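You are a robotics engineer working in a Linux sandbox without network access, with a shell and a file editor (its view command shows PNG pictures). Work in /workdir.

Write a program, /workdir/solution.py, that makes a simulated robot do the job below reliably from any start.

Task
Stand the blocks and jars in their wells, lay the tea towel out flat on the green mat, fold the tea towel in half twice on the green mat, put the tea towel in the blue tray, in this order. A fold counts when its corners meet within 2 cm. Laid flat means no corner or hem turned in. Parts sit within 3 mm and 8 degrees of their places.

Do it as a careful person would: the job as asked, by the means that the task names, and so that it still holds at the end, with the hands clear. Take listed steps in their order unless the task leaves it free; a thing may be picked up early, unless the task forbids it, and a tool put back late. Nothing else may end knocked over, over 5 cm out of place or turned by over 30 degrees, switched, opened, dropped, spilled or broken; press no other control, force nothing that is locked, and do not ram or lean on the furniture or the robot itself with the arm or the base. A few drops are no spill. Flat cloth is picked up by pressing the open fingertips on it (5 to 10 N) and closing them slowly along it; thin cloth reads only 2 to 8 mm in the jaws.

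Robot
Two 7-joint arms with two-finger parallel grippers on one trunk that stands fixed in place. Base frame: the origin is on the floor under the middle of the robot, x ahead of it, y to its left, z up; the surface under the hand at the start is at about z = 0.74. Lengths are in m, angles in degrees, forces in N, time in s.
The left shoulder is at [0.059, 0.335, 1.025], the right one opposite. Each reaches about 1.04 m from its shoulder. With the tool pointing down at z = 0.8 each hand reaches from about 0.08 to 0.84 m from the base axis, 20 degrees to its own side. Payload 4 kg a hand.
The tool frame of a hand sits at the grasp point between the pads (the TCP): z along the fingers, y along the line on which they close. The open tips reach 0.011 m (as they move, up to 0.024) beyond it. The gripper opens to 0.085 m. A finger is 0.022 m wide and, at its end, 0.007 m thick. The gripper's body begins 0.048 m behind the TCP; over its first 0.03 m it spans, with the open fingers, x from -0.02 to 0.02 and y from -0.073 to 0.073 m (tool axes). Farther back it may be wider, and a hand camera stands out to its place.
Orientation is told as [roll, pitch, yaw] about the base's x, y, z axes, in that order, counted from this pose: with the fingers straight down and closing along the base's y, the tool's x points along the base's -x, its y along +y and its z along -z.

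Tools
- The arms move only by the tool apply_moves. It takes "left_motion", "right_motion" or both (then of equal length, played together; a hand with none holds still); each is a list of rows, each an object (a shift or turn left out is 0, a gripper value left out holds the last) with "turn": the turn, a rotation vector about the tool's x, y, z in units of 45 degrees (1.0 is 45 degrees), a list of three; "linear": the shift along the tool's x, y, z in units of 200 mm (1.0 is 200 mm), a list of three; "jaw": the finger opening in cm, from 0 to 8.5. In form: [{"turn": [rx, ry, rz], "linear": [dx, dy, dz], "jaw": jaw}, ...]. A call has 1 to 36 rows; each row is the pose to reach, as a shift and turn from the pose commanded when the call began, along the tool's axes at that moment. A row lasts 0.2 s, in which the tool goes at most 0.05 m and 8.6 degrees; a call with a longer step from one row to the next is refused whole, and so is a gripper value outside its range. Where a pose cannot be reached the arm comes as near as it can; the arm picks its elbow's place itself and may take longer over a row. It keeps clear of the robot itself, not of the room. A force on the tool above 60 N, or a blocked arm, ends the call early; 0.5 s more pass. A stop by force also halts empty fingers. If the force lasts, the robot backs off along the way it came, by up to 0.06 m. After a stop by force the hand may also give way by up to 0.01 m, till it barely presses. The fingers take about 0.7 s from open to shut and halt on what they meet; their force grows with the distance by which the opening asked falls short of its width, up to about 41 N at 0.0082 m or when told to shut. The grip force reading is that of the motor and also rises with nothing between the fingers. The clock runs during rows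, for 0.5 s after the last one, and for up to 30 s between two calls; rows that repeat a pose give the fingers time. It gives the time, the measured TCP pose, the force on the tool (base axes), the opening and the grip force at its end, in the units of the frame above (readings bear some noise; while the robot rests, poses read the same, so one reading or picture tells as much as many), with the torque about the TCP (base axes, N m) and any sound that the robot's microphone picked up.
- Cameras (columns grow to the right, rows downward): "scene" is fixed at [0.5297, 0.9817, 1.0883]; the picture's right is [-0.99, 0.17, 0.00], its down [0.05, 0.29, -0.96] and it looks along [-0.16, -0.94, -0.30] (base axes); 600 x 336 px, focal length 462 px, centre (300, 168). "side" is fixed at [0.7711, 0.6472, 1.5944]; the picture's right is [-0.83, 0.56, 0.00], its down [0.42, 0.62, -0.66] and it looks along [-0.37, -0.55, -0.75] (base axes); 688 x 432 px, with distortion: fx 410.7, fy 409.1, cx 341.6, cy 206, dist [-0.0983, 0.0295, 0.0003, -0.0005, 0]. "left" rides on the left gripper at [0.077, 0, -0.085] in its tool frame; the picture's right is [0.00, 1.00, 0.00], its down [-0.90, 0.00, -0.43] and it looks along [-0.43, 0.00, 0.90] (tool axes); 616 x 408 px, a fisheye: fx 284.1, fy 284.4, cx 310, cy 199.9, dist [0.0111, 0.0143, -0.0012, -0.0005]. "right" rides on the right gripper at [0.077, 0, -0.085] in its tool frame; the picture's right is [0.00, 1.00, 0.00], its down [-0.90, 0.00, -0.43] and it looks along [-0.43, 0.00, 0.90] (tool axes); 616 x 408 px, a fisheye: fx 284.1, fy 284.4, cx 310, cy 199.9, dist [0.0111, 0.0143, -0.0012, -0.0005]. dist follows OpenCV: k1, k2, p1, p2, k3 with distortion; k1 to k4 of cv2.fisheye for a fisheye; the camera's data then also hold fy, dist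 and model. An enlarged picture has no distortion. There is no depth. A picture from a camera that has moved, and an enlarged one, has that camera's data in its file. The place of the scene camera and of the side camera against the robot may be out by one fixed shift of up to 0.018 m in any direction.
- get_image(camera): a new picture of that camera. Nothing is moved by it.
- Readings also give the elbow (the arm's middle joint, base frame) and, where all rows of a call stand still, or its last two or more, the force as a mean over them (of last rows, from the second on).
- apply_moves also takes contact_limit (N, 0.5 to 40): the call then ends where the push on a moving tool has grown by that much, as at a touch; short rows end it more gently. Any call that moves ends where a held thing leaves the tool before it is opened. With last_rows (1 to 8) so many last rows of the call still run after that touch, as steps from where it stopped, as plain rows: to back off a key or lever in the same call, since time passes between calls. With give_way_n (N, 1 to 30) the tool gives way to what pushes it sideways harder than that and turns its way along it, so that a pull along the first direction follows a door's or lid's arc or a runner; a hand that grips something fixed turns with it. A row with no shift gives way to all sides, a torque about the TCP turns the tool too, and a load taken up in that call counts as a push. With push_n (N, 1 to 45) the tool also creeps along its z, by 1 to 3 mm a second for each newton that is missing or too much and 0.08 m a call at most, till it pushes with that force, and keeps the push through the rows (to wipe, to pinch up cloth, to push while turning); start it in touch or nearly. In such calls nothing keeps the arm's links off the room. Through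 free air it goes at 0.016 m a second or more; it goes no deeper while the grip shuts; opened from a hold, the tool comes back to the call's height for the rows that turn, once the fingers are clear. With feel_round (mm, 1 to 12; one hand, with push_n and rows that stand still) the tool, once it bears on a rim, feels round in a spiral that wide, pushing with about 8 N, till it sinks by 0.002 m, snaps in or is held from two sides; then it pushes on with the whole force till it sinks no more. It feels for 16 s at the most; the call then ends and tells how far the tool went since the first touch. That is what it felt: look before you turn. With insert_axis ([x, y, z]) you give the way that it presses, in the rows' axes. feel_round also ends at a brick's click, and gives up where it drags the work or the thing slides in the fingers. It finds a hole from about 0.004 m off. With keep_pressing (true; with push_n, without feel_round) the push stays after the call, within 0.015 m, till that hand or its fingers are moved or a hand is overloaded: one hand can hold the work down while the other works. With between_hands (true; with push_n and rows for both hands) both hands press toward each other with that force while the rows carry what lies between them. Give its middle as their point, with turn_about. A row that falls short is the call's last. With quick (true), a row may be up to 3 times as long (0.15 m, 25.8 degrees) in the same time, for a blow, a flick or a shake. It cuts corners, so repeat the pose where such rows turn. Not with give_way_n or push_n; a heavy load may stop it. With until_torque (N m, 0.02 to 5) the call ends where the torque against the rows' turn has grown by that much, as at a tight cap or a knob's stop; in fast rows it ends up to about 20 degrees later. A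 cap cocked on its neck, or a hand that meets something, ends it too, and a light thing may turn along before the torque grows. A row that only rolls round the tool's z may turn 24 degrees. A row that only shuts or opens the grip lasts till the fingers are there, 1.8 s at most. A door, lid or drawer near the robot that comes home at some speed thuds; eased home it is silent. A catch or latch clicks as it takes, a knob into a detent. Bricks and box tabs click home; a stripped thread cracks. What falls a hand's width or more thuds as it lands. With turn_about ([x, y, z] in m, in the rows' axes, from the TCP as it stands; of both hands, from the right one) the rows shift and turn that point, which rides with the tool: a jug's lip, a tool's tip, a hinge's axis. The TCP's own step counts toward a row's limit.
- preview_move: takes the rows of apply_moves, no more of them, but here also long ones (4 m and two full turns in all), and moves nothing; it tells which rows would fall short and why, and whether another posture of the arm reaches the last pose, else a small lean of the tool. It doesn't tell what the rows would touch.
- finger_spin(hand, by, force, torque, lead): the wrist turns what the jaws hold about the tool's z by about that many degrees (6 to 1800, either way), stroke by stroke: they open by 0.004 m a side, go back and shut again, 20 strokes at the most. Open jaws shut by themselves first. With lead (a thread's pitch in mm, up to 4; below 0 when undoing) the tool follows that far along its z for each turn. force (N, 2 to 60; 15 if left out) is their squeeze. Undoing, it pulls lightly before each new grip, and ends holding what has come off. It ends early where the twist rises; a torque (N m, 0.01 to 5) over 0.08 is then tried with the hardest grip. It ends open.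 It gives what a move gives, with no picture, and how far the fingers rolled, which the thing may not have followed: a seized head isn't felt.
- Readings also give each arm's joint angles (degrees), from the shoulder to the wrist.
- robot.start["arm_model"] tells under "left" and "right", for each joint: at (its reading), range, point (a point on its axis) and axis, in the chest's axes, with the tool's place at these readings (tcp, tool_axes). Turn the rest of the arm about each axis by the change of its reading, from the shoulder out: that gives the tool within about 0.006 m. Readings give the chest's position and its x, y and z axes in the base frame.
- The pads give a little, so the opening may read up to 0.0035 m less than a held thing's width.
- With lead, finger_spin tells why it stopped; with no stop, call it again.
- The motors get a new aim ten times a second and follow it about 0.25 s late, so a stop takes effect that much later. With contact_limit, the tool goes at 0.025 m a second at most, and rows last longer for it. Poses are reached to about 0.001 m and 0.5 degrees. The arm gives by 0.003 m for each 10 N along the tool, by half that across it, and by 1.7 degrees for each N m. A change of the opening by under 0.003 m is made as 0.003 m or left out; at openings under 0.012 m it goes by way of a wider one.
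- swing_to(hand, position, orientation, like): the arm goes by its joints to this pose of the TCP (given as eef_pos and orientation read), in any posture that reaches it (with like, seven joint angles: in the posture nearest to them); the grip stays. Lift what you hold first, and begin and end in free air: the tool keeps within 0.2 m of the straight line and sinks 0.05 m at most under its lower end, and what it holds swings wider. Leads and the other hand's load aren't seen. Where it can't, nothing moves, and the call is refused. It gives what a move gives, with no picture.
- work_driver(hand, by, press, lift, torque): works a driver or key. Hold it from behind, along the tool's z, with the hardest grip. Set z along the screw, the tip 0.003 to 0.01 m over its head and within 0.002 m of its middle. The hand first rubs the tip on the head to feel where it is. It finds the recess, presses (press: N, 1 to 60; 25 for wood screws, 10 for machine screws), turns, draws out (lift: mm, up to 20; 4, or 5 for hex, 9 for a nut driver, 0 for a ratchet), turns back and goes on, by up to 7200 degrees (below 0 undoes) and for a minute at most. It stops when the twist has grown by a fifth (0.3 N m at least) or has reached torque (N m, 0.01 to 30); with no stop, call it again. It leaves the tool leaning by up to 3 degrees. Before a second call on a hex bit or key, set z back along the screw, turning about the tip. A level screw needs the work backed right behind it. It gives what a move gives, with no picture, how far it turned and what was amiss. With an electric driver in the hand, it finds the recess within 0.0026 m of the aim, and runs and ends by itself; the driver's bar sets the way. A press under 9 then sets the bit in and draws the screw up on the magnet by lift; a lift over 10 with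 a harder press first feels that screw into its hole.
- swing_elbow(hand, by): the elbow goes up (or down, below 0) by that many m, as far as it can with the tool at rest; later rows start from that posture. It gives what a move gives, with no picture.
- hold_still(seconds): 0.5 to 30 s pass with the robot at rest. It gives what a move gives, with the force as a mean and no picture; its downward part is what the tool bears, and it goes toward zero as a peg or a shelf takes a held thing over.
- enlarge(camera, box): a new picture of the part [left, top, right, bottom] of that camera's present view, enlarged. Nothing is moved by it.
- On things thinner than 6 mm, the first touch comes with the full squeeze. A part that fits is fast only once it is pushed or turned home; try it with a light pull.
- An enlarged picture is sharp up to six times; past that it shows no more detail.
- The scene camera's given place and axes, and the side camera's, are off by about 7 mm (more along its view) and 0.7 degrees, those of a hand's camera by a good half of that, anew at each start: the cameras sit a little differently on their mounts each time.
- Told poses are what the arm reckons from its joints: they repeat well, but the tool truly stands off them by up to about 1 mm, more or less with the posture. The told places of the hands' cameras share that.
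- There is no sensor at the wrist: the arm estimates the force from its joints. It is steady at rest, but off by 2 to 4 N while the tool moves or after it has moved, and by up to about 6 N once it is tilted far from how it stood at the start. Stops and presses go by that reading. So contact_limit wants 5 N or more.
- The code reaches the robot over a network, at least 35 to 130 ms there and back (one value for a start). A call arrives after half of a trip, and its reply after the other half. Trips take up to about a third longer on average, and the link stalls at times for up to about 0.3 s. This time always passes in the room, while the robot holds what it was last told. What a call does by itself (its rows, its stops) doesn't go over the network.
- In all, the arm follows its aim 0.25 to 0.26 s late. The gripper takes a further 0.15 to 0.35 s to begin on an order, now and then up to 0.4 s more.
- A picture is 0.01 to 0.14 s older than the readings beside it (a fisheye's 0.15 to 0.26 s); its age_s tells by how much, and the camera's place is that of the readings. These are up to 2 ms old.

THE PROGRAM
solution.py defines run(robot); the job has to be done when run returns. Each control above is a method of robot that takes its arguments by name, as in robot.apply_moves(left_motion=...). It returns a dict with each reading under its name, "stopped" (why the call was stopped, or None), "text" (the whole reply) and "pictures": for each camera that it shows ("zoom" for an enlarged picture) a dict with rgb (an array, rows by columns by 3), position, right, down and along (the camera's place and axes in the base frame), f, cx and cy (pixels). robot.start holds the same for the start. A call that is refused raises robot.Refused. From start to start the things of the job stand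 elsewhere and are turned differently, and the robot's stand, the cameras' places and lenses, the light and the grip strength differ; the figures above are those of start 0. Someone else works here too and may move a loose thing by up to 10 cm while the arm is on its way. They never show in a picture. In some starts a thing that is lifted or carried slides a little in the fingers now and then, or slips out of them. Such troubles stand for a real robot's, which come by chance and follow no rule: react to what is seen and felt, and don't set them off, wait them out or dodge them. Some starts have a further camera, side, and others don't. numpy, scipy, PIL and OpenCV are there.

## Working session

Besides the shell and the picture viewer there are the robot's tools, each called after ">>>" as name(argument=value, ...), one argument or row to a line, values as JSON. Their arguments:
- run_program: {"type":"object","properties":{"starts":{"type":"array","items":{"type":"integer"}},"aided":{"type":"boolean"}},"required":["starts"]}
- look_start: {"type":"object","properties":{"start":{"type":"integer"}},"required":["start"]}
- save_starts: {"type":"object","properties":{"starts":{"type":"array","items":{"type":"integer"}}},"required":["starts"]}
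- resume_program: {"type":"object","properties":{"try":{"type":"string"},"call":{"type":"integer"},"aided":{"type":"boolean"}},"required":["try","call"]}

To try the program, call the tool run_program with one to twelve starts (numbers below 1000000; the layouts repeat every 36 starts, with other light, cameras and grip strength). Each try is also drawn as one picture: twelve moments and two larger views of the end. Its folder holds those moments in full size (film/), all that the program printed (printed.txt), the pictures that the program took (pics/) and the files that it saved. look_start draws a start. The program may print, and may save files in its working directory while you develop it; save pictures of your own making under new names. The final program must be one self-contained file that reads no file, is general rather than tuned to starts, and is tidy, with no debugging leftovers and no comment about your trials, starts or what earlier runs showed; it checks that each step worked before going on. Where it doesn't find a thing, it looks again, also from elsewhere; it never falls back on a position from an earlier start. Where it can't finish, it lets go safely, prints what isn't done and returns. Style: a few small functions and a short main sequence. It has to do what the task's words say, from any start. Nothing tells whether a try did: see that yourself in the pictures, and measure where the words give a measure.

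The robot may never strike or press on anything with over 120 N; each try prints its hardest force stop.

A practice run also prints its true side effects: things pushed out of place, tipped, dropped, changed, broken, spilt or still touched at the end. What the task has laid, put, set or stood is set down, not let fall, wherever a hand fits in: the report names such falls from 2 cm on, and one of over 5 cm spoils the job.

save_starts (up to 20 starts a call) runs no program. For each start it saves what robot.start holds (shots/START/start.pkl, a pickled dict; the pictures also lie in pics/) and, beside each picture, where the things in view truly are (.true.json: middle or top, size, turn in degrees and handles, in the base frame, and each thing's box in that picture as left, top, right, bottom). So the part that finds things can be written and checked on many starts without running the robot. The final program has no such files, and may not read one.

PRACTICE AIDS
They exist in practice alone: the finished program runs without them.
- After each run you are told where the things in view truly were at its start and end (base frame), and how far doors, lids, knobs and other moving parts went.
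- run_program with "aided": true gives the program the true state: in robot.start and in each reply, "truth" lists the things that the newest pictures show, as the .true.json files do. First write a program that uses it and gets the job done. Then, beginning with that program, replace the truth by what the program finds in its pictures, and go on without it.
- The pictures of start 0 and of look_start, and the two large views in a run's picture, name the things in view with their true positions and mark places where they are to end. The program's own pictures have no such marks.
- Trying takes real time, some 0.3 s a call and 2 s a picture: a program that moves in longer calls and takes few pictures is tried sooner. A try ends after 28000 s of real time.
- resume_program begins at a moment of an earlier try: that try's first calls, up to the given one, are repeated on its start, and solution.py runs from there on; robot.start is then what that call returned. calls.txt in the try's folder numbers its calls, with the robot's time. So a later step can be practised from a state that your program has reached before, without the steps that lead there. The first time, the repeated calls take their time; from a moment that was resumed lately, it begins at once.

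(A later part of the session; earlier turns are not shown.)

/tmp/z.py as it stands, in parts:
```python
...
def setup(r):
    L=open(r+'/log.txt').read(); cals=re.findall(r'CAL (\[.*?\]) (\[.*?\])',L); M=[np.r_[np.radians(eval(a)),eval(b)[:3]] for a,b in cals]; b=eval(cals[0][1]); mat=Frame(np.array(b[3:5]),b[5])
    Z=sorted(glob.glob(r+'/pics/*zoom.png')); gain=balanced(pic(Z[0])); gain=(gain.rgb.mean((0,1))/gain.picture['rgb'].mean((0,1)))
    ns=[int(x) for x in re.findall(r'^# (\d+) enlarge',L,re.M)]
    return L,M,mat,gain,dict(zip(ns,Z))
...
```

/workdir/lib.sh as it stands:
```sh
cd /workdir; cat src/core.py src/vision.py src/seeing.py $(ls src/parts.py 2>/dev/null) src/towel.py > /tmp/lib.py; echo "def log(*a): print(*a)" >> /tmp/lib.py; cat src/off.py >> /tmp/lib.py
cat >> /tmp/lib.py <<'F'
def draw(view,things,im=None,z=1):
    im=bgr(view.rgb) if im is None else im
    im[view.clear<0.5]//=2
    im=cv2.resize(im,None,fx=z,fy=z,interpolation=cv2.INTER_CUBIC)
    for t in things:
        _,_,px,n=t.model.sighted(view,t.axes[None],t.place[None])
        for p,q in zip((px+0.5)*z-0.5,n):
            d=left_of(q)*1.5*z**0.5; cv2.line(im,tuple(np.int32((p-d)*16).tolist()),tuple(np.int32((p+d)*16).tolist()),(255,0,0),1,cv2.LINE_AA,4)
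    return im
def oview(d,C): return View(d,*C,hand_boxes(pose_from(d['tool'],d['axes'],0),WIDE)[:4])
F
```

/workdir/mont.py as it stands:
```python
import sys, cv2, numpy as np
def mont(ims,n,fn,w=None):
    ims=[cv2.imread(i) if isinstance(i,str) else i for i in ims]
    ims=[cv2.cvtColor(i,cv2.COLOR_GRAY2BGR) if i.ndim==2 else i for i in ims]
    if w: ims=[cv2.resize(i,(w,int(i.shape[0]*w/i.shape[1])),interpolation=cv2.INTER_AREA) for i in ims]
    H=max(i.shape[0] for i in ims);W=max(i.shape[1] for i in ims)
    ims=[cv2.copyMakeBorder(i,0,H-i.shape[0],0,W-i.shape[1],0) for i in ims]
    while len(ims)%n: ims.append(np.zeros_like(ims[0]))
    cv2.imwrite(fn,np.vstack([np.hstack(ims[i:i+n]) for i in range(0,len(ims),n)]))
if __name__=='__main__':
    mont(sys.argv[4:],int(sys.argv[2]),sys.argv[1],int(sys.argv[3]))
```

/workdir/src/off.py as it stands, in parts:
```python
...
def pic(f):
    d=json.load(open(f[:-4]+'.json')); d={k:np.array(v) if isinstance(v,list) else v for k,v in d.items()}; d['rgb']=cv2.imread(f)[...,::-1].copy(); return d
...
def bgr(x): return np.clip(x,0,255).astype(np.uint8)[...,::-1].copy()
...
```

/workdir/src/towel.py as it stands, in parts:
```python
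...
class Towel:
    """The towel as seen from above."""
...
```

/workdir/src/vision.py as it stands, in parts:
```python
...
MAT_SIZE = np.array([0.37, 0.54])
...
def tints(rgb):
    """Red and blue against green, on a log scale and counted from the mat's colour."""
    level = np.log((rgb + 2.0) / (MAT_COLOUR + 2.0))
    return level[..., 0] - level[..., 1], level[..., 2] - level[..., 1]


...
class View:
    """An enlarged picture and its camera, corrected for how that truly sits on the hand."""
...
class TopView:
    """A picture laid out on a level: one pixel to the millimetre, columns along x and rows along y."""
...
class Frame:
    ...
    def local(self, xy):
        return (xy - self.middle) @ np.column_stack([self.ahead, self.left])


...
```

```bash
cd /workdir; for r in 039 040 041; do echo "-- $r"; grep -v "^#" runs/${r}_*/log.txt | cut -c1-200; done
```

```text
-- 039
{'m': 'zig', 'way': 1, 'up': 0.018, 'back': 0.02, 'wipe': 0}
SEE 5 area 0.52 tips [1.08, 0.5, 0.5, 1.15] motifs 9 hems [] 
TOWEL [[561 30 741] [553 31 741] [236 36 741] [244 29 741]] 0.51 0.755 | 01 8 23 10 12 317 30 317
TOWEL lift [[518 31 788] [525 35 777] [245 33 741] [255 26 741]] 0.45 0.81 hands [516, 246, 812] [518, 46, 812] 0.0044 0.004
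TOWEL hang [[594 30 1028] [604 34 1018] [606 29 741] [600 24 759]] 0.06 1.051 hands [593, 245, 1051] [592, 44, 1052] 0.0044 0.004
TOWEL mid [[465 29 819] [473 32 808] [600 29 741] [569 16 744]] 0.32 0.84 hands [463, 245, 842] [464, 44, 843] 0.0044 0.004
SEE 20 area 0.10 tips [-0.6, -0.71, -0.41, 0.55, -1.17, -0.99, 0.0, 0.1, 0.27] motifs 2 hems [] 
TOWEL [[465 29 819] [473 32 808] [600 29 741] [569 16 744]] 0.32 0.84 | 01 13 23 33 12 143 30 128
SEE 21 area 0.24 tips [0.0, -1.37, -0.68, -0.07, -0.64, -1.5, -0.98, 1.15] motifs 1 hems [] 
TOWEL [[465 29 820] [473 32 808] [600 29 741] [569 16 744]] 0.32 0.84 | 01 14 23 33 12 143 30 129
corners [0.5926, 0.2285] [0.5985, 0.0305]
TOWEL down [[579 14 763] [586 18 749] [604 28 741] [573 15 744]] 0.24 0.783 hands [573, 230, 787] [578, 29, 786] 0.0044 0.004
TOWEL off [[609 12 741] [602 12 742] [605 29 741] [573 14 742]] 0.27 0.769 hands [583, 231, 847] [587, 29, 846] 0.0605 0.0596
SEE 34 area 0.27 tips [0.0, 0.0, -0.42, -0.23] motifs 6 hems [] 
TOWEL [[609 12 741] [602 12 742] [605 29 741] [573 14 742]] 0.27 0.769 | 01 7 23 35 12 17 30 36
shape [13.4148, 13.136] [2.0, 7.0, 16.0, 4.0] 1.0969
TOWEL tlift [[601 15 741] [594 17 741] [596 34 741] [567 19 741]] 0.21 0.814 hands [489, 229, 814] [486, 33, 814] 0.0053 0.0048
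TOWEL thang [[496 21 777] [496 23 780] [495 41 774] [496 27 785]] 0.07 0.934 hands [488, 229, 934] [486, 32, 934] 0.0053 0.0048
TOWEL tdown [[409 -402 745] [404 -395 745] [406 -378 745] [388 -393 746]] 0.24 0.779 hands [284, -187, 777] [277, -381, 776] 0.0053 0.0055
SEE 57 area 0.29 tips [0.0, 0.0, 0.5, 1.15] motifs 5 hems [] 
TOWEL [[410 -401 745] [406 -395 746] [407 -377 745] [389 -393 746]] 0.27 0.784 | 01 7 23 24 12 18 30 22
shape [24.227, 16.2415] [13.0, 12.0, 7.0, 8.0] 1.1721
-- 040
{'m': 'zig', 'way': -1, 'up': 0.003, 'back': 0.04, 'wipe': 0.05}
SEE 5 area 0.52 tips [1.15, 0.5, 0.5, 1.15] motifs 9 hems [] 
TOWEL [[561 30 741] [553 31 741] [236 36 741] [244 29 741]] 0.51 0.755 | 01 8 23 10 12 317 30 317
~^^^^^^^^^
  File "solution.py", line 1401, in touch_down
    self.arms.travel(hand, reachable(hand, poses[hand].moved(0.06 * UP)))
    ~~~~~~~~~~~~~~~~^^^^^^^^^^^^^^^^^^^^^^^^^^^^^^^^^^^^^^^^^^^^^^^^^^^^^
  File "solution.py", line 238, in travel
    self.swing(hand, reachable(hand, replace(pose, pos=at(pose.pos, max(pose.pos[2], FREE_Z)))))
    ~~~~~~~~~~^^^^^^^^^^^^^^^^^^^^^^^^^^^^^^^^^^^^^^^^^^^^^^^^^^^^^^^^^^^^^^^^^^^^^^^^^^^^^^^^^^
  File "solution.py", line 228, in swing
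    return self.go({hand: pose})
           ~~~~~~~^^^^^^^^^^^^^^
  File "solution.py", line 219, in go
    raise Trouble(f"the arm did not arrive ({stopped})")
<run_path>.Trouble: the arm did not arrive (fell short)

-- 041
{'m': 'dbl', 'way': -1, 'crease': 'y'}
SEE 5 area 0.52 tips [1.06, 0.5, 0.5, 1.15] motifs 9 hems [] 
TOWEL [[561 30 741] [553 31 741] [236 36 741] [244 29 741]] 0.51 0.755 | 01 8 23 10 12 317 30 317
TOWEL lift [[524 20 741] [522 22 741] [295 12 741] [304 8 743]] 0.37 0.813 hands [403, 219, 813] [400, 70, 812] 0.002 0.0033
TOWEL hang [[425 45 809] [419 46 802] [405 28 809] [403 30 827]] 0.18 0.932 hands [403, 219, 933] [400, 69, 932] 0.002 0.0033
TOWEL down [[429 -102 742] [427 -100 741] [359 -111 749] [331 -122 747]] 0.29 0.772 hands [292, 95, 772] [293, -54, 770] 0.002 0.0033
SEE 30 area 0.32 tips [-0.44, 0.0, -0.11, 0.5, 1.12, -0.87] motifs 5 hems [] 
TOWEL [[431 -101 742] [433 -99 741] [358 -112 741] [331 -122 744]] 0.3 0.771 | 01 3 23 28 12 76 30 102
shape [48.0, 24.0] [18.0, 28.0, 5.0, 29.0] 1.2602
TOWEL tlift [[435 -93 743] [434 -94 741] [335 -115 741] [307 -123 742]] 0.26 0.824 hands [287, 98, 813] [283, -99, 814] 0.0035 0.0029
TOWEL thang [[300 -72 749] [292 -79 745] [295 -112 833] [283 -120 851]] 0.1 0.943 hands [287, 98, 933] [283, -98, 934] 0.0035 0.0029
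TOWEL tdown [[454 -365 766] [362 -312 748] [350 -400 746] [328 -408 747]] 0.28 0.786 hands [283, -186, 775] [277, -382, 774] 0.0035 0.0029
SEE 53 area 0.34 tips [0.0, -0.13, 0.5, 1.14, -0.93] motifs 5 hems [] 
TOWEL [[454 -365 765] [362 -312 747] [351 -400 746] [328 -408 748]] 0.3 0.779 | 01 107 23 24 12 88 30 134
shape [60.0249, 36.0753] [33.0, 23.0, 31.0, 8.0] 1.3444
```

```bash
cd /workdir; R=runs/039_start143; python3 mont.py v/a.png 3 600 $R/g_{lift,down,off,tlift,tdown}.jpg;  python3 mont.py v/b.png 4 450 $R/t0{20,21,34,57}.jpg; python3 mont.py v/m.png 1 1800 v/a.png v/b.png; grep "^#" runs/040*/log.txt | tail -5 | cut -c1-420
```

```text
# 6 swing_to 7s 340.9 l [0.2536 0.2395 0.9] [3.6 20.9 -89.3] F[0.6 2.2 0.8] w0.0847 g0 e[0.11 0.27 1.44]  
# 7 mv 2s 342.2 l [0.2529 0.2391 0.8264] [3.6 21.0 -89.3] F[-0.7 3.0 0.4] w0.0480 g0 e[0.16 0.2 1.41]  
# 8 swing_to REFUSED it found no way there; nothing moved
# 9 mv 4s 345.6 r [0.2639 0.0272 0.9055] [3.5 0.5 -95.0] F[-0.6 0.4 1.0] w0.0484 g0 e[0.2 -0.22 1.41]  ['right hand out of reach, approached as far as the arm can: row 12 (row 12: the arm would meet the other arm; short by 0.026 m and 5.0 degrees)']
# 10 mv 1s 346.5 r [0.2637 0.0272 0.9055] [3.5 0.5 -95.0] F[-0.6 0.0 0.4] w0.0484 g0 e[0.2 -0.22 1.41]  ['right hand out of reach, approached as far as the arm can: row 1 (row 1: the arm would meet the other arm; short by 0.026 m and 5.0 degrees)']
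```

View /workdir/v/m.png

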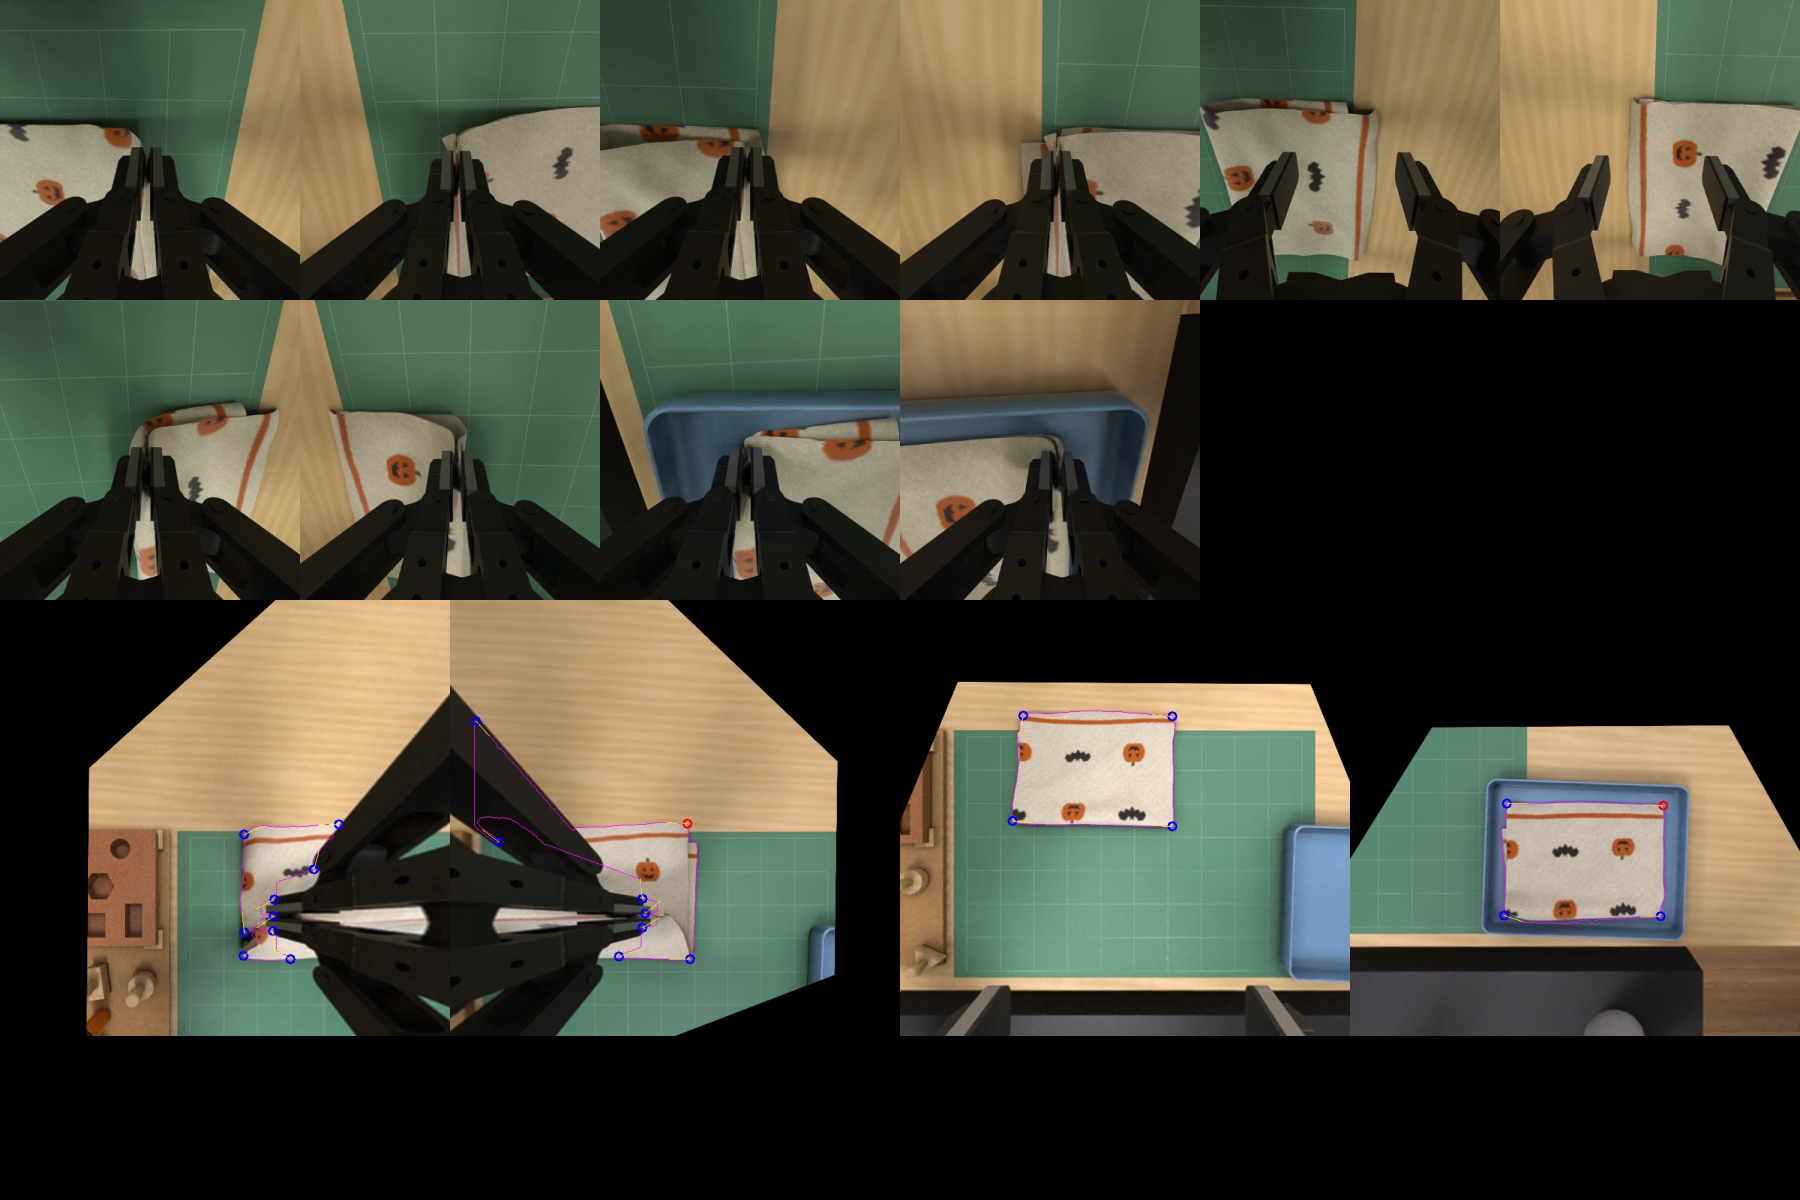

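```bash
cd /workdir; for s in 109 115 125 139 140 141 143; do echo $s $(grep -B3 "== FOLD1" runs/028_start$s/log.txt | grep TOWEL | cut -c1-120) $(grep TRAY runs/028_start$s/log.txt | head -1); done; for s in 130 134 137 112 117; do echo $s $(grep TRAY runs/028_start$s/log.txt | head -1); done; bash lib.sh; cat > /tmp/g.py <<'E'
from z import *
r='runs/028_start130'; L,M,mat,gain,Z=setup(r); ims=[]
for n in (153,155):
    v=View(pic(Z[n]),M[0],gain); top=TopView(v,mat.middle+0.06*mat.ahead,(0.68,0.8)); rgb=cv2.GaussianBlur(top.rgb,(0,0),0.8); red,blue=tints(rgb)
    ims+=[bgr(top.rgb),np.uint8(np.clip(blue*800+128,0,255)),np.uint8(np.clip(red*300,0,255))]
mont(ims,6,'v/m.png',320)
E
python3 /tmp/g.py
```

```text
109 TOWEL [[564 203 741] [554 208 742] [238 206 742] [247 206 741]] 0.52 0.753 | 01 11 23 9 12 316 30 317 TRAY [0.3303, -0.2221] -3.4858 0.2159 0.2797
115 TOWEL [[660 169 741] [656 173 741] [339 174 743] [344 167 741]] 0.51 0.753 | 01 5 23 8 12 317 30 316 TRAY [0.435, -0.3066] 0.0 0.213 0.276
125 TOWEL [[561 201 741] [555 208 745] [239 204 742] [247 204 741]] 0.51 0.755 | 01 10 23 8 12 316 30 314 TRAY [0.3524, -0.2286] 0.0 0.215 0.278
139 TOWEL [[660 -12 742] [650 -7 741] [336 -4 741] [342 -12 741]] 0.51 0.755 | 01 11 23 10 12 314 30 318 TRAY [0.4318, -0.4061] 3.2519 0.2129 0.2775
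140 TOWEL [[658 202 742] [654 209 742] [337 208 743] [342 206 741]] 0.51 0.754 | 01 8 23 5 12 317 30 316 TRAY [0.4385, -0.226] 2.7262 0.2145 0.2794
141 TOWEL [[664 -11 742] [657 -8 741] [340 -7 745] [348 -12 745]] 0.51 0.755 | 01 7 23 9 12 317 30 316 TRAY [0.4206, -0.3861] -0.7345 0.213 0.2779
143 TOWEL [[561 30 741] [553 31 741] [236 36 741] [244 29 741]] 0.51 0.755 | 01 8 23 10 12 317 30 317 TRAY [0.335, -0.2865] -2.1611 0.2138 0.2793
130 TRAY [0.5334, -0.4326] 3.5763 0.2118 0.2763
134 TRAY [0.4847, -0.2263] 3.8141 0.2139 0.2788
137 TRAY [0.4776, -0.3331] 0.0 0.212 0.275
112 TRAY [0.3418, -0.342] -4.2829 0.215 0.2789
117 TRAY [0.3407, -0.2248] -1.3804 0.2144 0.2781
```

View /workdir/v/m.png

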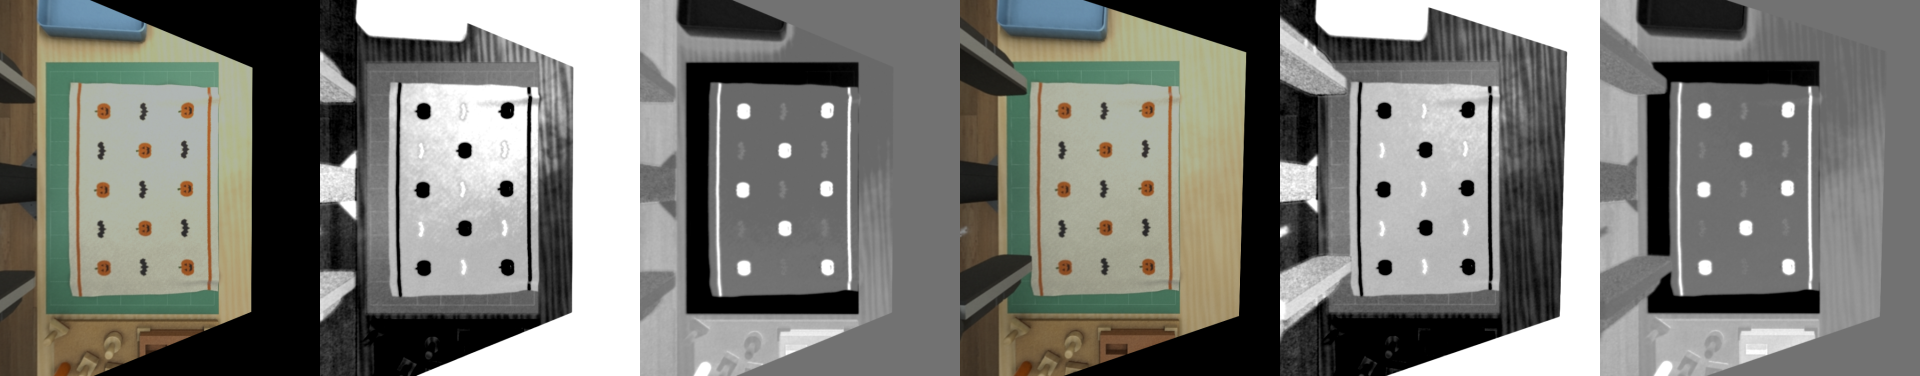

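```bash
cd /workdir; cat > /tmp/g.py <<'E'
from z import *
for r in sorted(glob.glob('runs/028_*')+glob.glob('runs/026_*')):
    try: L,M,mat,gain,Z=setup(r)
    except Exception as e: continue
    ns=[int(x) for x in re.findall(r'^SEE (\d+)',L,re.M)]; rows=[]
    for n in ns[::max(1,len(ns)//4)]:
        if not re.search(r'^# %d (mv|swing_to) \S+ \S+ l '%(n-1),L,re.M): continue
        v=View(pic(Z[n]),M[0],gain); top=TopView(v,mat.middle+0.06*mat.ahead,(0.68,0.8)); rgb=cv2.GaussianBlur(top.rgb,(0,0),0.8); red,blue=tints(rgb); raw=rgb/gain
        loc=mat.local(top.xy); on=(np.abs(loc)<MAT_SIZE/2-0.005).all(-1); ok=ndimage.binary_erosion(top.rgb.sum(2)>0,iterations=5)
        cl=ndimage.binary_erosion(on&(red>0.22)&(red<0.6)&(rgb[...,1]>70)&(loc[...,0]>-0.12)&(blue>-0.08),iterations=3)
        try: t=Towel(v,mat,mat.middle)
        except Trouble: continue
        tb=ok&(loc[...,0]>0.2)&(np.abs(loc[...,1])<0.27)&~ndimage.binary_dilation(t.mask&(blue>0.06),iterations=25)
        if cl.sum()<1000 or tb.sum()<1000: continue
        br=cl&(raw[...,0]>245)
        rows.append([*np.percentile(blue[cl],[1,50]),np.percentile(blue[br],1) if br.sum()>100 else np.nan,*np.percentile(blue[tb],[50,99.7]),*np.percentile(raw[cl],90,axis=0),*np.percentile(raw[tb],99,axis=0)])
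    if rows:
        a=np.array(rows); print(r[-11:],'cloth',a[:,0].min().round(2),a[:,1].mean().round(2),np.nanmin(a[:,2]).round(2),'table',a[:,3].mean().round(2),a[:,4].max().round(2),a[:,5:].max(0).round().astype(int),(gain/gain[1]).round(2),gain[1].round(2))
E
python3 /tmp/g.py 2>&1 | grep -v "Warn\|print"
```

```text
28_start109 cloth 0.05 0.09 nan table -0.11 -0.05 [199 187 163 223 187 140] [0.98 1.   1.05] 1.21
28_start112 cloth 0.05 0.09 nan table -0.09 -0.05 [226 211 188 245 208 159] [0.97 1.   1.02] 1.04
28_start115 cloth 0.07 0.1 nan table -0.08 -0.02 [224 219 192 254 224 171] [1.03 1.   1.05] 1.09
28_start117 cloth 0.05 0.1 nan table -0.1 -0.04 [186 176 149 211 180 128] [1.   1.   1.09] 1.4
28_start125 cloth 0.05 0.11 nan table -0.1 -0.04 [204 188 161 221 183 133] [0.96 1.   1.08] 1.22
28_start130 cloth 0.05 0.08 0.05 table -0.08 0.11 [255 255 237 255 255 236] [0.97 1.   0.99] 0.71
28_start134 cloth 0.06 0.11 0.09 table -0.08 -0.03 [247 228 193 255 242 177] [0.96 1.   1.09] 0.96
28_start137 cloth 0.05 0.1 nan table -0.08 -0.04 [224 219 193 254 231 176] [1.04 1.   1.03] 1.03
28_start139 cloth 0.06 0.1 nan table -0.09 -0.03 [185 176 157 209 179 138] [1.01 1.   1.03] 1.06
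28_start140 cloth -0.01 0.1 nan table -0.09 -0.03 [210 192 165 228 189 139] [0.96 1.   1.07] 1.23
28_start141 cloth 0.06 0.1 nan table -0.09 -0.03 [168 166 153 187 166 131] [1.06 1.   1.  ] 1.26
28_start143 cloth 0.05 0.1 nan table -0.11 -0.05 [201 193 164 212 182 131] [1.02 1.   1.08] 1.18
```

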